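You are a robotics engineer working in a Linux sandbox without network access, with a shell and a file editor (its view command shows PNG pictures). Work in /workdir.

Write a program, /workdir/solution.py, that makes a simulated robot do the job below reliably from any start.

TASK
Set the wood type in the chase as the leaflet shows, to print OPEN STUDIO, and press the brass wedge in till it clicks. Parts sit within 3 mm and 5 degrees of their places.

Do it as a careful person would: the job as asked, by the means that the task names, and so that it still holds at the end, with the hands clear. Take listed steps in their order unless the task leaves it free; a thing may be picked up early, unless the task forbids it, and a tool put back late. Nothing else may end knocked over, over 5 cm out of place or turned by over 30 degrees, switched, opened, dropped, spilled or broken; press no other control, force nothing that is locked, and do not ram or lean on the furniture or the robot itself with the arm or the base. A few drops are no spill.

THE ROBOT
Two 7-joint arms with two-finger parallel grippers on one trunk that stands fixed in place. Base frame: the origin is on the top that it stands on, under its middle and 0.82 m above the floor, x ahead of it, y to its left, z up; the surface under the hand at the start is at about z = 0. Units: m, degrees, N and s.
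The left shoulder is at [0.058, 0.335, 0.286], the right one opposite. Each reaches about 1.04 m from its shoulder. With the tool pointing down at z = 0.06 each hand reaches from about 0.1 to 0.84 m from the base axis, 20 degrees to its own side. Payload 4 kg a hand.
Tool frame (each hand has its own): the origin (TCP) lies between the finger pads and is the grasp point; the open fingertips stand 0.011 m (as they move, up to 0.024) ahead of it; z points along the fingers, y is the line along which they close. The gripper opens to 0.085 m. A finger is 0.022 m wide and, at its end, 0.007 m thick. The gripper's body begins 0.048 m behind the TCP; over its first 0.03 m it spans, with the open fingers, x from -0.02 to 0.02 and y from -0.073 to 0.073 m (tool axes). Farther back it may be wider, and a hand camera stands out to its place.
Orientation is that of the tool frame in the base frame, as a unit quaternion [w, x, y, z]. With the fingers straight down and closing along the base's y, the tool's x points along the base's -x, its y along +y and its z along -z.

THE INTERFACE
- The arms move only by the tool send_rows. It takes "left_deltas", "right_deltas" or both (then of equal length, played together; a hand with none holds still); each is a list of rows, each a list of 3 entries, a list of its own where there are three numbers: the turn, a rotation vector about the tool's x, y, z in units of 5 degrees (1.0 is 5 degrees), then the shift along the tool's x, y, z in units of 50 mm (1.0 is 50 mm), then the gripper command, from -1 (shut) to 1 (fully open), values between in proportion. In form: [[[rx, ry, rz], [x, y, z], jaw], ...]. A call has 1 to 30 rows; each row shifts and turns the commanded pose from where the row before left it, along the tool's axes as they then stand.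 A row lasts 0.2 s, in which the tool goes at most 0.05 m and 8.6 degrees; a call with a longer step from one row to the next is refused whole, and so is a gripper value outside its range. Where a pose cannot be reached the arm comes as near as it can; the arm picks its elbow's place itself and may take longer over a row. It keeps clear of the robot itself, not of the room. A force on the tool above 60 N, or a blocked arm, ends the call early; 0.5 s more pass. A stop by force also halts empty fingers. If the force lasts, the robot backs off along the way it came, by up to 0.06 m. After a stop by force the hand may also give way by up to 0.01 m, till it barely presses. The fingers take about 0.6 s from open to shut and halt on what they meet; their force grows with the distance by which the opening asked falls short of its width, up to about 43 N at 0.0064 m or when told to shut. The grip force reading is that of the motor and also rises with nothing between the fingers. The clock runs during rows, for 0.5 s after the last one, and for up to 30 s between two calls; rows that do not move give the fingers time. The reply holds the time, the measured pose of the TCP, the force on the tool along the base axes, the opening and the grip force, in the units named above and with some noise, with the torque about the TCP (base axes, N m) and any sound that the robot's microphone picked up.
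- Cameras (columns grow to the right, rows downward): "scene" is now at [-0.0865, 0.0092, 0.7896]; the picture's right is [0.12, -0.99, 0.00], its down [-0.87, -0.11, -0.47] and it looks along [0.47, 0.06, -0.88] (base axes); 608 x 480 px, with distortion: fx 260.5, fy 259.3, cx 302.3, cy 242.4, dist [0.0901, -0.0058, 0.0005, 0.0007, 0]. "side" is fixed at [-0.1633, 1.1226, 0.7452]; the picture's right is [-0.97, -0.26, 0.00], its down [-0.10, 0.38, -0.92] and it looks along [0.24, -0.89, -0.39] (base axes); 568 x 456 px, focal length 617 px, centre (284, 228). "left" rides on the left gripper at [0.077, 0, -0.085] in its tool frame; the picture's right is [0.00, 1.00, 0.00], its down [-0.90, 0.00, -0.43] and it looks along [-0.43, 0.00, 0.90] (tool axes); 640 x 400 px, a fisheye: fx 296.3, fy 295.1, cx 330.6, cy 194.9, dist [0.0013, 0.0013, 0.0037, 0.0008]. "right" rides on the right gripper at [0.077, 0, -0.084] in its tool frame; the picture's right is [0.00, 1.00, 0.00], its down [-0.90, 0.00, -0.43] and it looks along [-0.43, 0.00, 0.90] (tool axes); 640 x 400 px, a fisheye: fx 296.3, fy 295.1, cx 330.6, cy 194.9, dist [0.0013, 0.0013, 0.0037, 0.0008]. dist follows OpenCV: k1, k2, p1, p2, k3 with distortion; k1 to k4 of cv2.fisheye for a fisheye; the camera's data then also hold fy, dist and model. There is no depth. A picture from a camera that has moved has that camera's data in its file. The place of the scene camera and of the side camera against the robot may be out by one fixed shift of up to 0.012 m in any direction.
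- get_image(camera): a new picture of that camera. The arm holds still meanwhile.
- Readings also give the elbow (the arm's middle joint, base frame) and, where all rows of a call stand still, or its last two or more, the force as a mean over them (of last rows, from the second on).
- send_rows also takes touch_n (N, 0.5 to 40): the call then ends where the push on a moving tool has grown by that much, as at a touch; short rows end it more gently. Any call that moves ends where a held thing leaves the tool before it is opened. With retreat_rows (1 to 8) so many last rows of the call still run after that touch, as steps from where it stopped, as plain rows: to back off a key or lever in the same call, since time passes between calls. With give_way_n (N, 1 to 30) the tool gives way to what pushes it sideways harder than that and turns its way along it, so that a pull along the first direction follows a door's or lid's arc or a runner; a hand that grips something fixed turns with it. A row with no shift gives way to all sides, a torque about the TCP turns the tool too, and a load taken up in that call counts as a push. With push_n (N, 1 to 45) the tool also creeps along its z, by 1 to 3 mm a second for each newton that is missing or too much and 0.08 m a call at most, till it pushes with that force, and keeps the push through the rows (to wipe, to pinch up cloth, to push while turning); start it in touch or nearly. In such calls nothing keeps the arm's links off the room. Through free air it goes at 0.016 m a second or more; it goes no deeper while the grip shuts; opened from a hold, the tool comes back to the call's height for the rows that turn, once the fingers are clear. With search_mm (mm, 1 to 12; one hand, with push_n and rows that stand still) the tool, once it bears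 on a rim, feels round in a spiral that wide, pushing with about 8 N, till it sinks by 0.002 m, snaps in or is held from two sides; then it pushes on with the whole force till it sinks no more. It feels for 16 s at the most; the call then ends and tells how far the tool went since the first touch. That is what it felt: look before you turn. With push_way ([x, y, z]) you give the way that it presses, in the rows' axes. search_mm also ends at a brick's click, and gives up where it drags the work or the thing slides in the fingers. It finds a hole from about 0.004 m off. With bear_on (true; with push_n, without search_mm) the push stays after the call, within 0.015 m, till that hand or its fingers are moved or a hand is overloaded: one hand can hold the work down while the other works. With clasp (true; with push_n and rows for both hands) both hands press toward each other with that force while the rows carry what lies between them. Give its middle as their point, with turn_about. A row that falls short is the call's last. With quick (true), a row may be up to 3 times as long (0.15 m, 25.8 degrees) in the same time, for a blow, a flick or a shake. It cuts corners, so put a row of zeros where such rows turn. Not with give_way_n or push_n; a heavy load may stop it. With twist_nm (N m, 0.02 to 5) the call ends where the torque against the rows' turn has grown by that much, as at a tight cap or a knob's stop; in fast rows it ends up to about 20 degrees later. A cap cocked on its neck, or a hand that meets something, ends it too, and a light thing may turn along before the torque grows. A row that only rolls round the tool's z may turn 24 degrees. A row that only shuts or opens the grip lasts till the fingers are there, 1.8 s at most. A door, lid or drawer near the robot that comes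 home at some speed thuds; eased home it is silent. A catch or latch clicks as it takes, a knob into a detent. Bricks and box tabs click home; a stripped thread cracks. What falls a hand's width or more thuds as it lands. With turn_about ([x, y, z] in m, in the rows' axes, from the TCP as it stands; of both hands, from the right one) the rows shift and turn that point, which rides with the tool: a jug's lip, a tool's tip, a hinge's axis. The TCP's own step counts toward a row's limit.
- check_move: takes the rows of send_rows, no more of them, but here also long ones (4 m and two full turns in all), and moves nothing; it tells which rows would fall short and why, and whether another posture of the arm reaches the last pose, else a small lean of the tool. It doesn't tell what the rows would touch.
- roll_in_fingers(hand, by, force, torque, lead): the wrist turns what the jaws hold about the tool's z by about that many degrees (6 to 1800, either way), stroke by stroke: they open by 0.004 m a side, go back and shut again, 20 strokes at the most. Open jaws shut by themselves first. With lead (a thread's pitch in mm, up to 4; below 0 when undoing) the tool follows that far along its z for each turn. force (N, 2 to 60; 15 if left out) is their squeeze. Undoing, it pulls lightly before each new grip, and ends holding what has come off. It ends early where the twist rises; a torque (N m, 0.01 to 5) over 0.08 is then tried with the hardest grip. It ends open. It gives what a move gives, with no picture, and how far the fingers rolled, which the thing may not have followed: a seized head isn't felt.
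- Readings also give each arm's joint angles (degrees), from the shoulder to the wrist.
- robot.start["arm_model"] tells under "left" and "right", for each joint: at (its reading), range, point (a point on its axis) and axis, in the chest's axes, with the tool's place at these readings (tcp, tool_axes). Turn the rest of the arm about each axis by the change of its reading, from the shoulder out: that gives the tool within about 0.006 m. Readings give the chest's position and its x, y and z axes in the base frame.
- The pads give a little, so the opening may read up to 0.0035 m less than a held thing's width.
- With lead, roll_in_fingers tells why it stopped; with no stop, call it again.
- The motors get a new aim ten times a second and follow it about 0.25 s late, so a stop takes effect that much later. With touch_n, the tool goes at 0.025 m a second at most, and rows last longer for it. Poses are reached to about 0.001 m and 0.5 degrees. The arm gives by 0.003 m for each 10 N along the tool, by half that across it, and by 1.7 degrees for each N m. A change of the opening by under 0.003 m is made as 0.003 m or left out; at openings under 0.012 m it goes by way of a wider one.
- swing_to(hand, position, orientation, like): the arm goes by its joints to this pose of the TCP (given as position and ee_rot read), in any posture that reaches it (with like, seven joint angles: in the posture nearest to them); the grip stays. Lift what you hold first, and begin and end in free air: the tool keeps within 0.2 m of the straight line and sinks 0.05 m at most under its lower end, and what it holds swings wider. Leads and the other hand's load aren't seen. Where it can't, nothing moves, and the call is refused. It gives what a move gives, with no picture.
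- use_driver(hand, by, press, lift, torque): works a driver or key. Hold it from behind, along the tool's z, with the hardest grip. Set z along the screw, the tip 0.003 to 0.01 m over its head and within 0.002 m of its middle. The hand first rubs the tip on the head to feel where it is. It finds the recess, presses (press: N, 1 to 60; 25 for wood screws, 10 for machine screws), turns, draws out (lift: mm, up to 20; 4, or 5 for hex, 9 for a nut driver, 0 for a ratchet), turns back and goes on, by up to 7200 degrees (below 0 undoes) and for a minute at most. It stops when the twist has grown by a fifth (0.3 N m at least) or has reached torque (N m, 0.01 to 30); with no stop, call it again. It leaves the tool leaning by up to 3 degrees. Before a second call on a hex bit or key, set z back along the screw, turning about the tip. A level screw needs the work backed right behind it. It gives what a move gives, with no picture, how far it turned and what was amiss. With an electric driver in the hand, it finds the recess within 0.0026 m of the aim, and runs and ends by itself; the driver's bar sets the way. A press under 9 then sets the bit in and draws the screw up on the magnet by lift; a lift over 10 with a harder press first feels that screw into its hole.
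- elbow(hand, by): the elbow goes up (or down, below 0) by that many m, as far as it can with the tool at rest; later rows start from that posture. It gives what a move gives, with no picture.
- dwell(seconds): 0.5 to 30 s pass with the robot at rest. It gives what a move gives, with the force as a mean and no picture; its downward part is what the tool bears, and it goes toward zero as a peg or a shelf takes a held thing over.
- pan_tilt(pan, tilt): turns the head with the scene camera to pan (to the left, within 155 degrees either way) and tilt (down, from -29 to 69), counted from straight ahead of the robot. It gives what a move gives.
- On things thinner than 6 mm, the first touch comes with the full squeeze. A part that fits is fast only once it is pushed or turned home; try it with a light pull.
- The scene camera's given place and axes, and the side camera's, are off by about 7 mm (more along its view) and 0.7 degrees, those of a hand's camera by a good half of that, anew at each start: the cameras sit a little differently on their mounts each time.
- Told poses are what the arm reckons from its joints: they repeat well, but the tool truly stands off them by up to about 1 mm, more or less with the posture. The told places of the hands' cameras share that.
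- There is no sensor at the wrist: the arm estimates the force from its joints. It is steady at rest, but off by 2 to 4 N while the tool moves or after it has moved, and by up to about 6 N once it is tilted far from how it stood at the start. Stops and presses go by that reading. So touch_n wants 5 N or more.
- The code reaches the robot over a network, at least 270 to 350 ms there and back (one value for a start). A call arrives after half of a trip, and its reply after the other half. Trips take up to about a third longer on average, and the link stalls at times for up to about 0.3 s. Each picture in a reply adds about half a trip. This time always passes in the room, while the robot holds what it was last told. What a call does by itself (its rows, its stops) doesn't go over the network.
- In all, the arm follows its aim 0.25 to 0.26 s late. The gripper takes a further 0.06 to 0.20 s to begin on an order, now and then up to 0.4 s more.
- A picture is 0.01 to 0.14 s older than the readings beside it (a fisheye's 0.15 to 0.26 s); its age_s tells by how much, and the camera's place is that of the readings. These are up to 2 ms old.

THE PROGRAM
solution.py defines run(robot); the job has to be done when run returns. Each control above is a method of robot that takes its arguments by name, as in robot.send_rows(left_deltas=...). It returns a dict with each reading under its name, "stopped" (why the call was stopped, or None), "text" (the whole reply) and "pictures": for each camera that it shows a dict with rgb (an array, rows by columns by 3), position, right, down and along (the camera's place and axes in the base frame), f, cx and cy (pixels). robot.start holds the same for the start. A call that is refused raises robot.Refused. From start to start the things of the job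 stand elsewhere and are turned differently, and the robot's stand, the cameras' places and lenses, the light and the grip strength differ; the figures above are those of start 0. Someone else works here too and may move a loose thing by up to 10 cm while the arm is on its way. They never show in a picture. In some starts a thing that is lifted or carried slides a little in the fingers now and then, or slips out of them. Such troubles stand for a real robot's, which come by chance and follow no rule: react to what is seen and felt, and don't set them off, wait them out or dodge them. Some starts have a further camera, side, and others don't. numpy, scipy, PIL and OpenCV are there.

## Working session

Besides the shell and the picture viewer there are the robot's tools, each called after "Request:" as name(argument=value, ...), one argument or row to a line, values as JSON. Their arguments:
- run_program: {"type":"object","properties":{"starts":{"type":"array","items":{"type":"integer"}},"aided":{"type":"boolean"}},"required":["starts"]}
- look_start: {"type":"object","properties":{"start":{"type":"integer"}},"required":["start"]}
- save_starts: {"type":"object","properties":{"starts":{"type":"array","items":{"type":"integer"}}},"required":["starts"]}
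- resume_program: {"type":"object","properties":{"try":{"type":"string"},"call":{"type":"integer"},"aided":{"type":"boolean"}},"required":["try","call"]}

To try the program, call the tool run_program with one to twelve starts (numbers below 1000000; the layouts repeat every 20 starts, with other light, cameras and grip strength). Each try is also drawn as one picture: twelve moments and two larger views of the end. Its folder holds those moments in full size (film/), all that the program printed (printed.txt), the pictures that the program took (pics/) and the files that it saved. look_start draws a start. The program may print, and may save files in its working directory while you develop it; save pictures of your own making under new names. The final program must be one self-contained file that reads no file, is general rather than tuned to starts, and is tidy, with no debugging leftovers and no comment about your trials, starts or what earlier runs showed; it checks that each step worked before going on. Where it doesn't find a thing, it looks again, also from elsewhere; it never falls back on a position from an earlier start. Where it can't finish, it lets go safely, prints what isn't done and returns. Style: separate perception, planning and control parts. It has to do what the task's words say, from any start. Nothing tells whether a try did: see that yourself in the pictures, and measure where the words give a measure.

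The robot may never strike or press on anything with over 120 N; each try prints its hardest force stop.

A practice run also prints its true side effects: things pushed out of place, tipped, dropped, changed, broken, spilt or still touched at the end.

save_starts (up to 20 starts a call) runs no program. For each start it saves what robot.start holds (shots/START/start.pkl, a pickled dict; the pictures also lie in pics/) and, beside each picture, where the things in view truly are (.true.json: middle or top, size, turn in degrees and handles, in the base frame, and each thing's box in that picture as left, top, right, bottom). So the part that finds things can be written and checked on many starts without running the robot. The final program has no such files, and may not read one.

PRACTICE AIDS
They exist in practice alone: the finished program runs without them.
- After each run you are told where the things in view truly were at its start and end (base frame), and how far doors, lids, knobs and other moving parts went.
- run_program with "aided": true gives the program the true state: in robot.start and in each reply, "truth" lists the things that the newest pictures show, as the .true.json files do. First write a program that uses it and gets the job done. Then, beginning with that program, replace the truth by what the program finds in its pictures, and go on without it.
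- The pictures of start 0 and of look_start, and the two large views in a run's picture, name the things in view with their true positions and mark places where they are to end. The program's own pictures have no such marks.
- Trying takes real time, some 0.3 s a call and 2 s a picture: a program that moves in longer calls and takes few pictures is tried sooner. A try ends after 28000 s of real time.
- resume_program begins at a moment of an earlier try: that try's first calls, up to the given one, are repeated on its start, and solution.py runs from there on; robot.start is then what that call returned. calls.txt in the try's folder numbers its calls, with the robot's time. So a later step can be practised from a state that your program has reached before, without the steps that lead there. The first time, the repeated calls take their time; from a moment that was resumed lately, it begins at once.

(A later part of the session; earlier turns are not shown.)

```bash
cd /workdir/dev; cat p5_arm.py p6_job.py
```

```text
# ======================================================================================
# Control: the arms
# ======================================================================================

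class Setback(Exception):
    """A step didn't come out as planned; the job looks again and has another try."""


class GiveUp(Exception):
    """The job can't be finished."""


class Arm:
    """One arm: its moves in the base frame, its gripper and its camera."""

    def __init__(self, robot, hand):
        self.robot, self.hand, self.reading = robot, hand, robot.start
        model, chest = robot.start["arm_model"][hand], np.array(robot.start["chest position"])
        self.reach, self.linkage = Reach(model, chest), Linkage(model, chest, self.tool)
        self.aim = self.tool
        self.asked_opening = self.opening
        self.tool_in_camera = inverse(View(robot.start["pictures"][hand]).told) @ self.tool
        self.mount = np.eye(4)
        self.sounds = []

    @property
    def tool(self):
        w, x, y, z = self.reading[f"{self.hand}_ee_rot"]
        return pose(self.reading[f"{self.hand}_position"], Rotation.from_quat([x, y, z, w]).as_matrix())

    @property
    def opening(self):
        return self.reading[f"{self.hand}_grip_width"]

    @property
    def angles(self):
        return np.array(self.reading[f"{self.hand}_joint angles"]) * DEG

    def holds(self, width):
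        return width - 5 * MM < self.opening < width + 1.5 * MM

    def look(self):
        picture = self.robot.get_image(camera=self.hand)["pictures"][self.hand]
        return View(picture, self.mount, View(picture).told @ self.tool_in_camera, self.opening)

    def rows(self, poses, opening):
        jaw = float(np.clip(2 * opening / FULLY_OPEN - 1, -1, 1))
        steps = [step_between(a, b) for a, b in zip([self.aim, *poses], poses)]
        return {f"{self.hand}_deltas": [[(step[3:] / (5 * DEG)).tolist(), (step[:3] / (50 * MM)).tolist(), jaw]
                                        for step in steps]}

    def can_follow(self, waypoints, opening):
        """Whether the robot finds the whole way within reach and clear of itself."""
        kept, last = [], self.aim
        for tool in waypoints:
            step = step_between(last, tool)
            if np.linalg.norm(step[:3]) > MM or np.linalg.norm(step[3:]) > DEG:
                kept.append(tool)
                last = tool
        if not kept:
            return True
        kept = [kept[index] for index in np.unique(np.linspace(len(kept) - 1, 0, 30).round().astype(int))]
        try:
            reply = self.robot.check_move(**self.rows(kept, opening))
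        except self.robot.Refused:
            return False
        DEBUG("check", self.hand, reply["text"])
        return "every row is in reach" in reply["text"]

    def move(self, waypoints, step=45 * MM, opening=None, rest=0, **options):
        """Go through the waypoints, then rest for some rows; gives why the arm stopped early, or None."""
        if opening is not None:
            self.asked_opening = opening
        poses = []
        for tool in waypoints:
            last = poses[-1] if poses else self.aim
            if np.abs(step_between(last, tool)).max() > 1e-5:
                poses += between(last, tool, step, 8.2 * DEG)
        poses += [poses[-1] if poses else self.aim] * (rest if poses else max(rest, 1))
        for first in range(0, len(poses), 30):
            chunk = poses[first:first + 30]
            self.reading = self.robot.send_rows(**self.rows(chunk, self.asked_opening), **options)
            self.sounds += [self.reading["heard"]] if self.reading.get("heard") else []
            DEBUG("move", self, chunk[-1], options)
            error = step_between(chunk[-1], self.tool)
            short = np.linalg.norm(error[:3]) > 5 * MM or np.linalg.norm(error[3:]) > 2 * DEG
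            if self.reading["stopped"] or (short and not options):
                self.aim = self.tool
                return self.reading["stopped"] or "it fell short"
            self.aim = chunk[-1] @ nudge(error / 2 if rest and not options else np.zeros(6))
        return None

    def travel(self, goal, opening=None):
        """Go to a pose in free air and come to rest there."""
        way = self.reach.route(self.aim, goal)
        while way:
            count = self.mind_elbow(way) if self.hand == "left" else len(way)
            stopped = self.move(way[:count], opening=opening, rest=int(count == len(way)))
            if stopped:
                raise Setback(f"the {self.hand} arm stopped on its way: {stopped}")
            way = way[count:]

    def mind_elbow(self, way):
        """Swing the elbow out again if the way asks for it; gives how many poses may then follow."""
        rise = self.linkage.swivel(self.angles)[1]
        if abs(rise) > 0.02 and self.linkage.steps_with_elbow_out(self.angles, way) < min(len(way), 4):
            self.reading = self.robot.elbow(hand=self.hand, by=float(rise))
            DEBUG("move", self, self.aim, f"elbow {rise:.3f}")
        return self.linkage.steps_with_elbow_out(self.angles, way)

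    def swing(self, goal, posture):
        """Go to a pose by the joints, in a posture like the given one; tells whether that worked."""
        x, y, z, w = Rotation.from_matrix(goal[:3, :3]).as_quat()
        try:
            self.reading = self.robot.swing_to(hand=self.hand, position=goal[:3, 3].tolist(),
                                               orientation=[w, x, y, z], like=posture)
        except self.robot.Refused:
            return False
        DEBUG("move", self, goal, "swing")
        self.aim = self.tool
        return not self.reading["stopped"]

    def feel(self, goal, step=4 * MM):
        """Go slowly and straight to a pose, or till something is touched; gives the way left."""
        self.move([goal], step=step, touch_n=7)
        return np.linalg.norm(goal[:3, 3] - self.tool[:3, 3])

    def press(self, force):
        """Press along the fingers with a force, for a moment."""
        self.move([], rest=8, push_n=force)
        self.aim = self.tool

    def rise(self, height=TRAVEL_HEIGHT, step=15 * MM):
        self.move([lifted(self.aim, height)], step=step)

    def set_opening(self, opening):
        self.move([], opening=opening)


# ======================================================================================
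# Control: the job
# ======================================================================================

@dataclass
class Load:
    """A part in the fingers, with the grasp and the pose that it was taken from."""
    part: Body
    grasp: Grasp
    origin: np.ndarray


class Typesetter:
    TRIES = 12          # steps that may be spent on one slot

    def __init__(self, robot):
        self.robot = robot
        self.arms = {hand: Arm(robot, hand) for hand in ("right", "left")}
        self.world = World()
        self.slots = lay_out()
        self.active = None
        self.load = None
        self.clicked = False

    # ---- the arms' turns

    def withdraw(self, arm):
        """Bring an arm from wherever it starts to its parking place and its working posture."""
        (x, y, z), parking = arm.aim[:3, 3], PARKING[arm.hand]
        way = [(x - 0.02, y, max(z - 0.06, min(z, 0.28))), (0.3, y, parking[2]),
               (0.3, 0.56 * SIDE[arm.hand], parking[2]), parking]
        arm.move([pose(point, arm.aim[:3, :3]) for point in way], step=30 * MM, opening=FULLY_OPEN)
        if not all(arm.swing(upright(arm.hand, *parking), posture) for posture in POSTURES[arm.hand]):
            raise GiveUp(f"the {arm.hand} arm can't take up its working posture")

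    def park(self):
        if self.active:
            self.active.travel(upright(self.active.hand, *PARKING[self.active.hand]), FULLY_OPEN)
            self.active = None

    def take(self, hand):
        """Make one arm the working one, with the other out of its way."""
        if self.active is not self.arms[hand]:
            self.park()
        self.active = self.arms[hand]
        return self.active

    def hands(self):
        return sorted(self.arms, key=lambda hand: self.arms[hand] is not self.active)

    def feasible(self, hand, stops, opening):
        """Whether a hand can go to each of the poses in turn."""
        arm = self.arms[hand]
        if not arm.reach.allows(*stops, *map(lifted, stops)):
            return False
        self.take(hand)
        way = []
        for tool in stops:
            way += arm.reach.route(way[-1] if way else arm.aim, tool)
        return arm.can_follow(way, opening)

    # ---- looking

    def begin(self):
        for arm in self.arms.values():
            self.withdraw(arm)
        self.find_chase()
        self.calibrate("left")
        self.world.board = level(self.world.chase.pose, BOARD_TOP)
        self.survey(self.world.on_bed(shift(x=-0.255))[:3, 3], 0.15, [LETTERS])
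        self.calibrate("right")
        self.survey(self.world.on_bed(shift(x=0.23))[:3, 3], 0.12, KINDS[1:])

    def find_chase(self):
        """Find the chase roughly with the head's camera, turning the head if need be."""
        self.park()
        for aim in (None, (0, 62), (25, 62), (-25, 62)):
            if aim:
                self.robot.pan_tilt(pan=aim[0], tilt=aim[1])
            view = View(self.robot.get_image(camera="scene")["pictures"]["scene"])
            if self.world.find_chase(view, (0.3, 0.03), 0.33):
                return
        raise GiveUp("the chase is not to be seen")

    def calibrate(self, hand):
        """Learn how a hand's camera sits, and just where the chase is, from three sides."""
        for _ in range(3):
            arm, views = self.take(hand), []
            for spin, height in ((0, 0.17), (60 * DEG, 0.13), (-60 * DEG, 0.13)):
                tool = arm.reach.skirt(upright(hand, *self.world.chase.pose[:2, 3], height, spin) @ shift(x=-0.03))
                if self.feasible(hand, [tool], FULLY_OPEN):
                    arm.travel(tool, FULLY_OPEN)
                    views.append(arm.look())
            if len(views) > 1 and self.world.find_chase(views[0], self.world.chase.pose[:2, 3], 0.12):
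                mount, chase, support = fit_mount(views, self.world.chase, [])
                DEBUG("mount", hand, mount, chase, support)
                if support > 0.6:
                    arm.mount = mount
                    self.world.move_chase(chase.pose)
                    return
            self.find_chase()
        raise GiveUp("the chase can't be measured with the hand's camera")

    def look_down(self, centre, height, spin=0.0):
        """A picture of a place from above, by whichever hand gets there."""
        for hand in self.hands():
            tool = upright(hand, *centre[:2], height, spin) @ shift(x=0.015)
            tool = self.arms[hand].reach.skirt(tool)
            if self.feasible(hand, [tool], FULLY_OPEN):
                self.active.travel(tool, FULLY_OPEN)
                return self.active.look()
        return None

    def survey(self, centre, radius, kinds=KINDS, height=0.22, spin=0.0):
        """Search the board round a place; loose parts that are no longer there are forgotten."""
        view = self.look_down(centre, height, spin)
        if view is None:
            return
        if np.linalg.norm(centre[:2] - self.world.chase.pose[:2, 3]) < 0.15:
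            self.follow_chase(view)
        fixed = [slot.part for slot in self.slots if slot.done]
        for kind in kinds:
            known = [part for part in self.world.parts if part.shape in kind
                     and np.linalg.norm((part.middle - centre)[:2]) < radius and view.sees(part.middle[None])[0]]
            found = self.world.scan(view, kind, centre, radius, [Body(part.shape, part.pose) for part in known])
            for part in known:
                if part not in found and part not in fixed:
                    self.world.forget(part)

    def follow_chase(self, view):
        """Bring the model of the chase up to date, searching for it if it has been moved."""
        if not self.world.track_chase(view):
            if not self.world.find_chase(view, self.world.chase.pose[:2, 3], 0.13):
                self.find_chase()
            self.world.track_chase(view)

    def confirm(self, view, part):
        """Refit a part to a near view; it is struck from the model if it isn't there."""
        guess = Body(part.shape, level(part.pose, part.pose[2, 3]))
        if part not in self.world.scan(view, family(part.shape), part.middle, 15 * MM, [guess]):
            self.world.forget(part)
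            raise Setback(f"{part.shape.name} is not where it was")

    def inspect(self, arm, part):
        """Measure the chase, a part that has just come into it, and the others."""
        view = arm.look()
        if not self.world.track_chase(view):
            raise Setback("the chase is not where it was")
        self.confirm(view, part)
        self.world.refit(view, [other for other in self.world.contents() if other is not part])
        DEBUG("inspect", part, self.world.in_chase(part.pose))

    def review(self):
        """Look at all that has been set; a slot whose part isn't in its place is no longer done."""
        unseen = [slot.part for slot in self.slots if slot.done]
        for x, height, spin in ((0, 0.14, 0), (0.03, 0.17, 40 * DEG), (-0.03, 0.17, -40 * DEG)):
            view = self.look_down(self.world.on_bed(shift(x))[:3, 3], height, spin) if unseen else None
            if view is not None:
                self.follow_chase(view)
                seen = self.world.refit(view, unseen)
                unseen = [part for part in unseen if part not in seen]
        for slot in self.slots:
            if slot.done and (slot.part in unseen or not slot.seats(self.world.in_chase(slot.part.pose), 2.3 * MM)):
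                print(f"{slot.shape.name} is no longer in its place")
                slot.done = False
        for part in unseen:
            self.world.forget(part)

    def choose(self, slot):
        """The part for a slot, one near its place first; it is searched for if the model has none."""
        places = [(x, height, spin) for height, spin in ((0.22, 0), (0.19, 50 * DEG)) for x in (0, -0.24, 0.24)]
        for place in [None, *places]:
            if place:
                self.survey(self.world.on_bed(shift(x=place[0]))[:3, 3], 0.2, KINDS, *place[1:])
            used = [other.part for other in self.slots if other is not slot and other.done]
            spare = [part for part in self.world.parts if part.shape is slot.shape and part not in used]
            if spare:
                return max(spare, key=lambda part: (self.world.holds(part.middle), part is slot.part, part.middle[0]))
        raise GiveUp(f"{slot.shape.name} is not to be found")

    # ---- moving parts

    def neighbour_edge(self, slot):
        """Where the line so far ends on its left, on the bed."""
        before = [other.part for other in self.slots if other.done and other.y == slot.y and other.x > slot.x]
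        return min([self.world.in_chase(part.pose)[0, 3] - part.shape.size[0] / 2 for part in before],
                   default=INSIDE[0] / 2)

    def setting_stops(self, slot, hand, part_pose):
        """The poses that a hand has to reach to set a part from where it stands."""
        grasp = setting_grasp(slot, hand)
        target = self.world.on_bed(setting_path(slot, self.neighbour_edge(slot))[-1])
        stops = [part_pose @ grasp.tool, target @ grasp.tool]
        if slot.shape is not WEDGE:
            near = slot.y - slot.shape.size[1] / 2 - STAND_OFF - 4 * MM
            stops.append(self.world.on_bed(pushing_pose(slot, hand, slot.x, near)))
        return stops

    def bring(self, part, slot):
        """Stand a part in the chase if a hand can do so from where it is, else move it nearer."""
        for hand in self.hands():
            grasp = setting_grasp(slot, hand)
            if (fingers_fit(self.world, part, part.pose, grasp)
                    and self.feasible(hand, self.setting_stops(slot, hand, part.pose), grasp.clear_opening)):
                self.pick(part, grasp)
                return self.stand_in_chase(slot)
        return self.relay(part, slot)

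    def relay(self, part, slot):
        """Move a part to a free spot on the board from which it can be set."""
        spots = [spot for spot in free_spots(self.world, part) if any(
            fingers_fit(self.world, part, spot, setting_grasp(slot, hand))
            and arm.reach.allows(*self.setting_stops(slot, hand, spot)) for hand, arm in self.arms.items())]
        options = [(cost + 8 * rank, hand, grasp) for rank, hand in enumerate(self.hands())
                   for cost, grasp in moving_grasps(part.shape, hand)]
        for _, hand, grasp in sorted(options, key=lambda option: option[0]):
            reach = self.arms[hand].reach
            if not (reach.allows(part.pose @ grasp.tool) and fingers_fit(self.world, part, part.pose, grasp)):
                continue
            spot = next((spot for spot in spots
                         if reach.allows(spot @ grasp.tool) and fingers_fit(self.world, part, spot, grasp)), None)
            if spot is not None and self.feasible(hand, [part.pose @ grasp.tool, spot @ grasp.tool],
                                                  grasp.clear_opening):
                print(f"moving {part.shape.name} to a place within better reach")
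                self.pick(part, grasp)
                self.active.travel(lifted(spot @ grasp.tool))
                self.look_at_load()
                return self.put_down(spot)
        raise GiveUp(f"{part.shape.name} is out of reach")

    def pick(self, part, grasp):
        """Look at a part from just above, take it and lift it."""
        arm, expected = self.active, part.pose
        arm.travel(lifted(part.pose @ grasp.tool), max(grasp.clear_opening, 64 * MM))
        self.confirm(arm.look(), part)
        change = step_between(expected, part.pose)
        if np.linalg.norm(change[:2]) > 8 * MM or abs(change[5]) > 8 * DEG:
            raise Setback(f"{part.shape.name} has been moved")
        origin = level(part.pose, part.pose[2, 3])
        tool = origin @ grasp.tool
        arm.move([shift(z=26 * MM) @ tool], step=15 * MM, opening=grasp.clear_opening, rest=1)
        if arm.feel(tool, 5 * MM) > 4 * MM:
            raise Setback(f"the fingers met something beside {part.shape.name}")
        arm.set_opening(0.0)
        self.world.forget(part)
        if not arm.holds(grasp.width):
            arm.set_opening(grasp.clear_opening)
            raise Setback(f"the fingers missed {part.shape.name}")
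        self.load = Load(part, grasp, origin)
        arm.rise()
        self.check_hold()

    def check_hold(self):
        if not self.active.holds(self.load.grasp.width):
            raise Setback(f"{self.load.part.shape.name} slipped in the fingers")

    def look_at_load(self):
        """Measure how the part sits in the fingers; gives the view."""
        self.check_hold()
        view, part, grasp = self.active.look(), self.load.part, self.load.grasp
        grasp.tool = fit_held(view, part.shape, grasp.tool)
        part.pose = view.tool @ inverse(grasp.tool)
        return view

    def put_down(self, spot):
        grasp = self.load.grasp
        self.active.move([shift(z=26 * MM) @ spot @ grasp.tool], step=15 * MM)
        self.active.feel(shift(z=-0.5 * MM) @ spot @ grasp.tool, 5 * MM)
        self.release(grasp.clear_opening)

    def release(self, opening):
        arm, part = self.active, self.load.part
        part.pose = arm.tool @ inverse(self.load.grasp.tool)
        arm.set_opening(opening)
        self.load = None
        self.world.parts.append(part)
        arm.rise(arm.aim[2, 3] + 22 * MM, 8 * MM)

    def stand_in_chase(self, slot):
        """Stand the part that is held just short of its place; the wedge is pressed home at once."""
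        arm, part, grasp = self.active, self.load.part, self.load.grasp
        above, *steps = setting_path(slot, self.neighbour_edge(slot))
        arm.travel(lifted(self.world.on_bed(above) @ grasp.tool))
        if not self.world.track_chase(self.look_at_load(), [part]):
            raise Setback("the chase is not where it was")
        arm.sounds.clear()
        arm.move([self.world.on_bed(above) @ grasp.tool], step=10 * MM, rest=1)
        for place in steps:
            tight = place is steps[-1] and (slot.alone or slot.last)
            if not any(self.ease_to(shift(x=aside * MM) @ place) for aside in ((0, 1.4, -1.4, 2.8, -2.8) if tight else (0,))):
                raise Setback(f"{part.shape.name} met something on its way into the chase")
        if slot.shape is WEDGE:
            self.press_till_click()
        self.release(grasp.width + (8 if slot.shape is WEDGE else 3) * MM)

    def ease_to(self, place):
        """Take the part that is held to a pose on the bed; if it is stopped short, it comes back."""
        arm, before = self.active, self.active.aim
        goal = self.world.on_bed(place) @ self.load.grasp.tool
        if before[2, 3] > goal[2, 3] + 5 * MM and np.linalg.norm((goal - before)[:2, 3]) > MM:
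            arm.move([lifted(goal, before[2, 3])], step=4 * MM, rest=1)
        way_left = arm.feel(goal)
        self.check_hold()
        if way_left < (6 * MM if self.load.part.shape is WEDGE else 4 * MM):
            return True
        arm.move([before], step=5 * MM)
        return False

    def press_till_click(self):
        for force in (26, 35, 44, None):
            self.clicked = any(word in sound for sound in self.active.sounds for word in ("click", "snap"))
            if self.clicked or force is None:
                return
            self.active.press(force)

    def push_home(self, part, slot):
        """Push a part that stands in the chase up to the line before it, looking before and after."""
        def behind(hand, gap):
            x, y = self.world.in_chase(part.pose)[:2, 3]
            x = min(x, x + (slot.shape.size[0] - FINGER_WIDTH) / 2 - 1.5 * MM)
            return self.world.on_bed(pushing_pose(slot, hand, x, y - slot.shape.size[1] / 2 - gap))

        hand = next((hand for hand in self.hands() if self.arms[hand].reach.allows(behind(hand, 4 * MM))), None)
        if hand is None:
            raise GiveUp(f"no hand can push {part.shape.name} home")
        arm = self.take(hand)
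        arm.travel(lifted(behind(hand, 4 * MM), 0.095), PUSH_OPENING)
        self.inspect(arm, part)
        place = self.world.in_chase(part.pose)
        if not slot.within_push(place) or slot.seats(place, 1.0 * MM):
            return
        start = behind(hand, 3 * MM + abs(np.sin(heading(place))) * FINGER_WIDTH / 2)
        end = behind(hand, place[1, 3] - slot.y - 0.4 * MM)
        arm.move([shift(z=20 * MM) @ start], step=15 * MM)
        if arm.feel(start, 5 * MM) > 4 * MM:
            raise Setback(f"the finger met something behind {part.shape.name}")
        arm.feel(end, 3 * MM)
        part.pose = self.world.on_bed(shift(place[0, 3], slot.y))
        back = shift(*unit(start[:3, 3] - end[:3, 3]) * 3 * MM) @ arm.aim
        arm.move([back, lifted(back, 0.095)], step=12 * MM, rest=1)
        self.inspect(arm, part)

    # ---- the order of work

    def advance(self, slot):
        """Do the next thing that a slot needs."""
        slot.part = part = self.choose(slot)
        place = self.world.in_chase(part.pose)
        if slot.shape is WEDGE:
            if self.clicked:
                slot.done = True
                return self.review()
            self.review()
            if all(other.done for other in self.slots[:-1]):
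                self.bring(part, slot)
        elif slot.seats(place, 1.0 * MM):
            slot.done = True
            print(f"{slot.shape.name} is set")
        elif slot.within_push(place):
            self.push_home(part, slot)
        else:
            self.bring(part, slot)

    def free_hand(self):
        """Lift the working hand clear, and put back what it still holds."""
        arm, load = self.active, self.load
        arm.rise()
        if load and arm.opening > 3 * MM:
            arm.travel(lifted(load.origin @ load.grasp.tool))
            if arm.opening > 3 * MM:
                self.put_down(load.origin)
        self.load = None

    def recover(self):
        """Free the hand and look round the place where things went wrong."""
        if self.active:
            place = self.active.tool[:3, 3]
            self.free_hand()
            self.survey(place, 0.14)
            if np.linalg.norm(place[:2] - self.world.chase.pose[:2, 3]) < 0.13:
                self.review()

    def work(self):
        self.begin()
        steps, troubled = {}, False
        while True:
            index, slot = next(((index, slot) for index, slot in enumerate(self.slots) if not slot.done), (0, None))
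            if slot is None:
                return
            steps[index] = steps.get(index, 0) + 1
            if steps[index] > self.TRIES:
                raise GiveUp(f"{slot.shape.name} would not go into its place")
            try:
                if troubled:
                    self.recover()
                    troubled = False
                else:
                    self.advance(slot)
            except Setback as setback:
                print(f"another try: {setback}")
                troubled = True

    def leave(self):
        """Put down whatever is held and take the hands away."""
        try:
            if self.load:
                self.free_hand()
            self.park()
        except Setback as setback:
            print(f"the hands could not be taken away: {setback}")


def run(robot):
    job = Typesetter(robot)
    try:
        job.work()
        print("OPEN STUDIO is set and the wedge has clicked home")
    except (GiveUp, Setback, robot.Refused) as reason:
        missing = ", ".join(slot.shape.name for slot in job.slots if not slot.done)
        print(f"not done, because {reason}; still to be set: {missing}")
    job.leave()
```

Request:
run_program(
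  starts=[22,25,26,28,29,30],
)

```text
start 22: the program ran to its end; ended at 763 s after 499 calls; force stops 0; side effects: none; picture: runs/015_start22/film.png
truly, at the start (base frame, m): type chase middle [0.281, 0.081, 0.034], turned -88.0 degrees; letter o block middle [0.273, 0.301, 0.038], turned -88.0 degrees; letter p block middle [0.34, 0.434, 0.038], turned -88.0 degrees; letter e block middle [0.204, 0.234, 0.038], turned -88.0 degrees; letter n block middle [0.271, 0.366, 0.038], turned -88.0 degrees; letter s block middle [0.197, 0.428, 0.038], turned -88.0 degrees; letter t block middle [0.348, 0.239, 0.038], turned -88.0 degrees; letter u block middle [0.343, 0.369, 0.038], turned -88.0 degrees; letter d block middle [0.199, 0.363, 0.038], turned -88.0 degrees; letter i block middle [0.276, 0.236, 0.038], turned -88.0 degrees; letter o block middle [0.201, 0.298, 0.038], turned -88.0 degrees; end spacer middle [0.358, -0.091, 0.036], turned -88.0 degrees; spacing strip middle [0.286, -0.179, 0.036], turned -88.0 degrees; locking wedge middle [0.221, -0.181, 0.037], turned -88.0 degrees; type setting leaflet middle [0.518, -0.035, 0.143], turned -93.0 degrees; letter l block middle [0.345, 0.304, 0.038], turned -88.0 degrees
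truly, at the end (base frame, m): type chase middle [0.282, 0.081, 0.034], turned -88.0 degrees; letter o block middle [0.323, 0.015, 0.042], turned -88.0 degrees; letter p block middle [0.322, 0.045, 0.042], turned -88.0 degrees; letter e block middle [0.321, 0.075, 0.042], turned -88.0 degrees; letter n block middle [0.32, 0.105, 0.042], turned -88.0 degrees; letter s block middle [0.267, 0.013, 0.042], turned -88.0 degrees; letter t block middle [0.266, 0.043, 0.042], turned -88.0 degrees; letter u block middle [0.265, 0.073, 0.042], turned -88.0 degrees; letter d block middle [0.264, 0.103, 0.042], turned -88.0 degrees; letter i block middle [0.263, 0.126, 0.042], turned -88.0 degrees; letter o block middle [0.262, 0.148, 0.042], turned -88.0 degrees; end spacer middle [0.318, 0.143, 0.04], turned -88.0 degrees; spacing strip middle [0.293, 0.081, 0.04], turned -88.0 degrees; locking wedge middle [0.233, 0.079, 0.042], turned -88.0 degrees; paint tube middle [0.238, 0.592, 0.011], turned 91.0 degrees; tube cap middle [0.238, 0.521, 0.021], turned 91.0 degrees
truly, parts that move: hair dryer power switch turns from 0 (shut) to 50 (open) degrees: -0 at the start, -0 to -0 on the way, -0 at the end
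O is set
P is set
E is set
moving N to a place within better reach
N is set
spacer is set
strip is set
moving S to a place within better reach
S is set
T is set
another try: U met something on its way into the chase
U is set
moving D to a place within better reach
D is set
I is set
O is set
OPEN STUDIO is set and the wedge has clicked home

start 25: the program ran to its end; ended at 797 s after 524 calls; force stops 0; side effects: none; picture: runs/015_start25/film.png
truly, at the start (base frame, m): type chase middle [0.28, 0.088, 0.034], turned -92.0 degrees; letter o block middle [0.287, 0.308, 0.038], turned -92.0 degrees; letter p block middle [0.363, 0.435, 0.038], turned -92.0 degrees; letter e block middle [0.213, 0.245, 0.038], turned -92.0 degrees; letter n block middle [0.289, 0.373, 0.038], turned -92.0 degrees; letter s block middle [0.219, 0.44, 0.038], turned -92.0 degrees; letter t block middle [0.357, 0.24, 0.038], turned -92.0 degrees; letter u block middle [0.361, 0.37, 0.038], turned -92.0 degrees; letter d block middle [0.217, 0.375, 0.038], turned -92.0 degrees; letter i block middle [0.285, 0.243, 0.038], turned -92.0 degrees; letter o block middle [0.215, 0.31, 0.038], turned -92.0 degrees; end spacer middle [0.344, -0.089, 0.036], turned -92.0 degrees; spacing strip middle [0.266, -0.172, 0.036], turned -92.0 degrees; locking wedge middle [0.201, -0.17, 0.037], turned -92.0 degrees; muller middle [0.473, 0.485, 0.052], turned -90.0 degrees; type setting leaflet middle [0.534, -0.006, 0.143], turned -91.0 degrees
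truly, at the end (base frame, m): type chase middle [0.28, 0.088, 0.034], turned -92.0 degrees; letter o block middle [0.317, 0.018, 0.042], turned -92.0 degrees; letter p block middle [0.318, 0.048, 0.042], turned -92.0 degrees; letter e block middle [0.319, 0.079, 0.042], turned -92.0 degrees; letter n block middle [0.32, 0.109, 0.042], turned -92.0 degrees; letter s block middle [0.261, 0.02, 0.042], turned -92.0 degrees; letter t block middle [0.261, 0.05, 0.042], turned -92.0 degrees; letter u block middle [0.263, 0.08, 0.042], turned -92.0 degrees; letter d block middle [0.263, 0.11, 0.042], turned -92.0 degrees; letter i block middle [0.264, 0.132, 0.042], turned -92.0 degrees; letter o block middle [0.265, 0.156, 0.042], turned -92.0 degrees; end spacer middle [0.321, 0.147, 0.04], turned -92.0 degrees; spacing strip middle [0.291, 0.087, 0.04], turned -92.0 degrees; locking wedge middle [0.231, 0.089, 0.042], turned -92.0 degrees; paint tube middle [0.238, 0.592, 0.011], turned 91.0 degrees; tube cap middle [0.238, 0.521, 0.021], turned 91.0 degrees
O is set
P is set
E is set
moving N to a place within better reach
N is set
another try: spacer is not where it was
spacer is set
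another try: the right arm stopped on its way: stopped in row 4 (right hand): the held thing left the tool; the commanded pose is now the measured one
strip is set
moving S to a place within better reach
S is set
T is set
U is set
moving D to a place within better reach
D is set
I is set
O is set
OPEN STUDIO is set and the wedge has clicked home

start 26: the program ran to its end; ended at 643 s after 410 calls; force stops 0; side effects: none; picture: runs/015_start26/film.png
truly, at the start (base frame, m): type chase middle [0.292, -0.002, 0.034], turned -88.0 degrees; letter o block middle [0.285, 0.218, 0.038], turned -88.0 degrees; letter p block middle [0.352, 0.35, 0.038], turned -88.0 degrees; letter e block middle [0.215, 0.15, 0.038], turned -88.0 degrees; letter n block middle [0.282, 0.283, 0.038], turned -88.0 degrees; letter s block middle [0.208, 0.345, 0.038], turned -88.0 degrees; letter t block middle [0.359, 0.155, 0.038], turned -88.0 degrees; letter u block middle [0.354, 0.285, 0.038], turned -88.0 degrees; letter d block middle [0.21, 0.28, 0.038], turned -88.0 degrees; letter i block middle [0.287, 0.153, 0.038], turned -88.0 degrees; letter o block middle [0.213, 0.215, 0.038], turned -88.0 degrees; end spacer middle [0.368, -0.174, 0.036], turned -88.0 degrees; spacing strip middle [0.296, -0.262, 0.036], turned -88.0 degrees; locking wedge middle [0.231, -0.264, 0.037], turned -88.0 degrees; letter l block middle [0.356, 0.22, 0.038], turned -88.0 degrees; filbert brush middle [0.648, 0.253, 0.144], turned 126.0 degrees
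truly, at the end (base frame, m): type chase middle [0.292, -0.002, 0.034], turned -88.0 degrees; letter o block middle [0.334, -0.069, 0.042], turned -88.0 degrees; letter p block middle [0.333, -0.039, 0.042], turned -88.0 degrees; letter e block middle [0.332, -0.009, 0.042], turned -88.0 degrees; letter n block middle [0.331, 0.021, 0.042], turned -88.0 degrees; letter s block middle [0.277, -0.071, 0.042], turned -88.0 degrees; letter t block middle [0.276, -0.041, 0.042], turned -88.0 degrees; letter u block middle [0.275, -0.011, 0.042], turned -88.0 degrees; letter d block middle [0.274, 0.019, 0.042], turned -88.0 degrees; letter i block middle [0.273, 0.041, 0.042], turned -88.0 degrees; letter o block middle [0.273, 0.064, 0.042], turned -88.0 degrees; end spacer middle [0.329, 0.06, 0.04], turned -88.0 degrees; spacing strip middle [0.303, -0.002, 0.04], turned -88.0 degrees; locking wedge middle [0.244, -0.004, 0.042], turned -88.0 degrees; paint tube middle [0.238, 0.492, 0.011], turned 91.0 degrees; paint tube middle [0.286, 0.492, 0.011], turned 91.0 degrees
O is set
P is set
E is set
N is set
spacer is set
strip is set
S is set
T is set
U is set
D is set
I is set
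O is set
OPEN STUDIO is set and the wedge has clicked home

start 28: the program ran to its end; ended at 833 s after 551 calls; force stops 0; side effects: none; picture: runs/015_start28/film.png
truly, at the start (base frame, m): type chase middle [0.255, 0.131, 0.034], turned -92.0 degrees; letter o block middle [0.264, 0.351, 0.038], turned -92.0 degrees; letter p block middle [0.34, 0.478, 0.038], turned -92.0 degrees; letter e block middle [0.189, 0.289, 0.038], turned -92.0 degrees; letter n block middle [0.266, 0.416, 0.038], turned -92.0 degrees; letter s block middle [0.197, 0.484, 0.038], turned -92.0 degrees; letter t block middle [0.333, 0.283, 0.038], turned -92.0 degrees; letter u block middle [0.338, 0.413, 0.038], turned -92.0 degrees; letter d block middle [0.194, 0.419, 0.038], turned -92.0 degrees; letter i block middle [0.261, 0.286, 0.038], turned -92.0 degrees; letter o block middle [0.192, 0.354, 0.038], turned -92.0 degrees; end spacer middle [0.319, -0.046, 0.036], turned -92.0 degrees; spacing strip middle [0.24, -0.128, 0.036], turned -92.0 degrees; locking wedge middle [0.176, -0.126, 0.037], turned -92.0 degrees; medium bottle pump middle [0.61, 0.535, 0.163], slid to -0.0 (shut 0.0, open 0.014); washing beaker middle [0.556, 0.715, 0.11], turned -90.0 degrees
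truly, at the end (base frame, m): type chase middle [0.256, 0.131, 0.034], turned -92.0 degrees; letter o block middle [0.292, 0.062, 0.042], turned -92.0 degrees; letter p block middle [0.293, 0.092, 0.042], turned -92.0 degrees; letter e block middle [0.294, 0.122, 0.042], turned -92.0 degrees; letter n block middle [0.295, 0.152, 0.042], turned -92.0 degrees; letter s block middle [0.236, 0.064, 0.042], turned -92.0 degrees; letter t block middle [0.237, 0.094, 0.042], turned -92.0 degrees; letter u block middle [0.238, 0.124, 0.042], turned -92.0 degrees; letter d block middle [0.239, 0.154, 0.042], turned -92.0 degrees; letter i block middle [0.24, 0.176, 0.042], turned -92.0 degrees; letter o block middle [0.241, 0.199, 0.042], turned -92.0 degrees; end spacer middle [0.297, 0.19, 0.04], turned -92.0 degrees; spacing strip middle [0.267, 0.13, 0.04], turned -92.0 degrees; locking wedge middle [0.207, 0.133, 0.042], turned -92.0 degrees; tube cap middle [0.188, 0.571, 0.021], turned 91.0 degrees; tube cap middle [0.236, 0.571, 0.021], turned 91.0 degrees
truly, parts that move: medium bottle pump slides from 0 (shut) to 14 (open) mm: -0 at the start, -0 to -0 on the way, -0 at the end; hair dryer power switch turns from 0 (shut) to 50 (open) degrees: -0 at the start, -0 to -0 on the way, -0 at the end
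moving O to a place within better reach
O is set
P is set
E is set
moving N to a place within better reach
N is set
spacer is set
strip is set
moving S to a place within better reach
S is set
T is set
U is set
moving D to a place within better reach
D is set
I is set
O is set
OPEN STUDIO is set and the wedge has clicked home

start 29: the program ran to its end; ended at 329 s after 211 calls; force stops 0; side effects: none; picture: runs/015_start29/film.png
truly, at the start (base frame, m): type chase middle [0.252, 0.097, 0.034], turned -92.0 degrees; letter o block middle [0.259, 0.317, 0.038], turned -92.0 degrees; letter p block middle [0.336, 0.444, 0.038], turned -92.0 degrees; letter e block middle [0.185, 0.254, 0.038], turned -92.0 degrees; letter n block middle [0.261, 0.382, 0.038], turned -92.0 degrees; letter s block middle [0.192, 0.449, 0.038], turned -92.0 degrees; letter t block middle [0.329, 0.249, 0.038], turned -92.0 degrees; letter u block middle [0.333, 0.379, 0.038], turned -92.0 degrees; letter d block middle [0.189, 0.384, 0.038], turned -92.0 degrees; letter i block middle [0.257, 0.252, 0.038], turned -92.0 degrees; letter o block middle [0.187, 0.319, 0.038], turned -92.0 degrees; end spacer middle [0.316, -0.08, 0.036], turned -92.0 degrees; spacing strip middle [0.238, -0.163, 0.036], turned -92.0 degrees; locking wedge middle [0.173, -0.161, 0.037], turned -92.0 degrees; washing beaker middle [0.556, 0.665, 0.11], turned -90.0 degrees; brush washer start button middle [0.473, 0.627, 0.028], slid to -0.0 (shut 0.0, open 0.004)
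truly, at the end (base frame, m): type chase middle [0.252, 0.097, 0.034], turned -92.0 degrees; letter o block middle [0.272, 0.055, 0.045], turned 95.0 degrees; letter p block middle [0.336, 0.444, 0.038], turned -92.0 degrees; letter e block middle [0.185, 0.254, 0.038], turned -92.0 degrees; letter n block middle [0.261, 0.382, 0.038], turned -92.0 degrees; letter s block middle [0.192, 0.449, 0.038], turned -92.0 degrees; letter t block middle [0.329, 0.249, 0.038], turned -92.0 degrees; letter u block middle [0.333, 0.379, 0.038], turned -92.0 degrees; letter d block middle [0.189, 0.384, 0.038], turned -92.0 degrees; letter i block middle [0.257, 0.252, 0.038], turned -92.0 degrees; letter o block middle [0.265, 0.136, 0.042], turned -93.0 degrees; end spacer middle [0.316, -0.08, 0.036], turned -92.0 degrees; spacing strip middle [0.238, -0.163, 0.036], turned -92.0 degrees; locking wedge middle [0.173, -0.161, 0.037], turned -92.0 degrees; type board middle [0.252, 0.097, 0.013], turned -92.0 degrees; letter l block middle [0.331, 0.314, 0.038], turned -92.0 degrees
truly, parts that move: brush washer start button slides from 0 (shut) to 4 (open) mm: -0 at the start, -0 to -0 on the way, -0 at the end; hair dryer power switch turns from 0 (shut) to 50 (open) degrees: -0 at the start, -0 to -0 on the way, -0 at the end
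another try: the right arm stopped on its way: stopped in row 9 (right hand): the held thing left the tool; the commanded pose is now the measured one
moving O to a place within better reach
another try: O met something on its way into the chase
another try: O met something on its way into the chase
another try: O met something on its way into the chase
another try: O met something on its way into the chase
another try: O met something on its way into the chase
not done, because O would not go into its place; still to be set: O, P, E, N, spacer, strip, S, T, U, D, I, O, wedge
the hands could not be taken away: the right arm stopped on its way: stopped in row 6 (right hand): the held thing left the tool; the commanded pose is now the measured one

start 30: the program ran to its end; ended at 691 s after 445 calls; force stops 0; side effects: none; picture: runs/015_start30/film.png
truly, at the start (base frame, m): type chase middle [0.297, 0.056, 0.034], turned -90.0 degrees; letter o block middle [0.296, 0.276, 0.038], turned -90.0 degrees; letter p block middle [0.367, 0.407, 0.038], turned -90.0 degrees; letter e block middle [0.224, 0.211, 0.038], turned -90.0 degrees; letter n block middle [0.296, 0.341, 0.038], turned -90.0 degrees; letter s block middle [0.223, 0.406, 0.038], turned -90.0 degrees; letter t block middle [0.368, 0.212, 0.038], turned -90.0 degrees; letter u block middle [0.368, 0.342, 0.038], turned -90.0 degrees; letter d block middle [0.224, 0.341, 0.038], turned -90.0 degrees; letter i block middle [0.296, 0.211, 0.038], turned -90.0 degrees; letter o block middle [0.224, 0.276, 0.038], turned -90.0 degrees; end spacer middle [0.368, -0.118, 0.036], turned -90.0 degrees; spacing strip middle [0.293, -0.204, 0.036], turned -90.0 degrees; locking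 wedge middle [0.228, -0.204, 0.037], turned -90.0 degrees; filbert brush middle [0.648, 0.303, 0.144], turned 126.0 degrees; letter l block middle [0.368, 0.277, 0.038], turned -90.0 degrees
truly, at the end (base frame, m): type chase middle [0.298, 0.056, 0.034], turned -90.0 degrees; letter o block middle [0.337, -0.012, 0.042], turned -90.0 degrees; letter p block middle [0.337, 0.018, 0.042], turned -90.0 degrees; letter e block middle [0.337, 0.048, 0.042], turned -90.0 degrees; letter n block middle [0.336, 0.078, 0.042], turned -90.0 degrees; letter s block middle [0.281, -0.012, 0.042], turned -90.0 degrees; letter t block middle [0.281, 0.018, 0.042], turned -90.0 degrees; letter u block middle [0.281, 0.048, 0.042], turned -90.0 degrees; letter d block middle [0.28, 0.078, 0.042], turned -90.0 degrees; letter i block middle [0.28, 0.1, 0.042], turned -90.0 degrees; letter o block middle [0.28, 0.122, 0.042], turned -90.0 degrees; end spacer middle [0.336, 0.116, 0.04], turned -90.0 degrees; spacing strip middle [0.309, 0.056, 0.04], turned -90.0 degrees; locking wedge middle [0.249, 0.055, 0.042], turned -90.0 degrees; paint tube middle [0.238, 0.542, 0.011], turned 91.0 degrees; paint tube middle [0.286, 0.542, 0.011], turned 91.0 degrees
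O is set
P is set
E is set
moving N to a place within better reach
N is set
spacer is set
strip is set
moving S to a place within better reach
S is set
T is set
U is set
D is set
I is set
O is set
OPEN STUDIO is set and the wedge has clicked home
```

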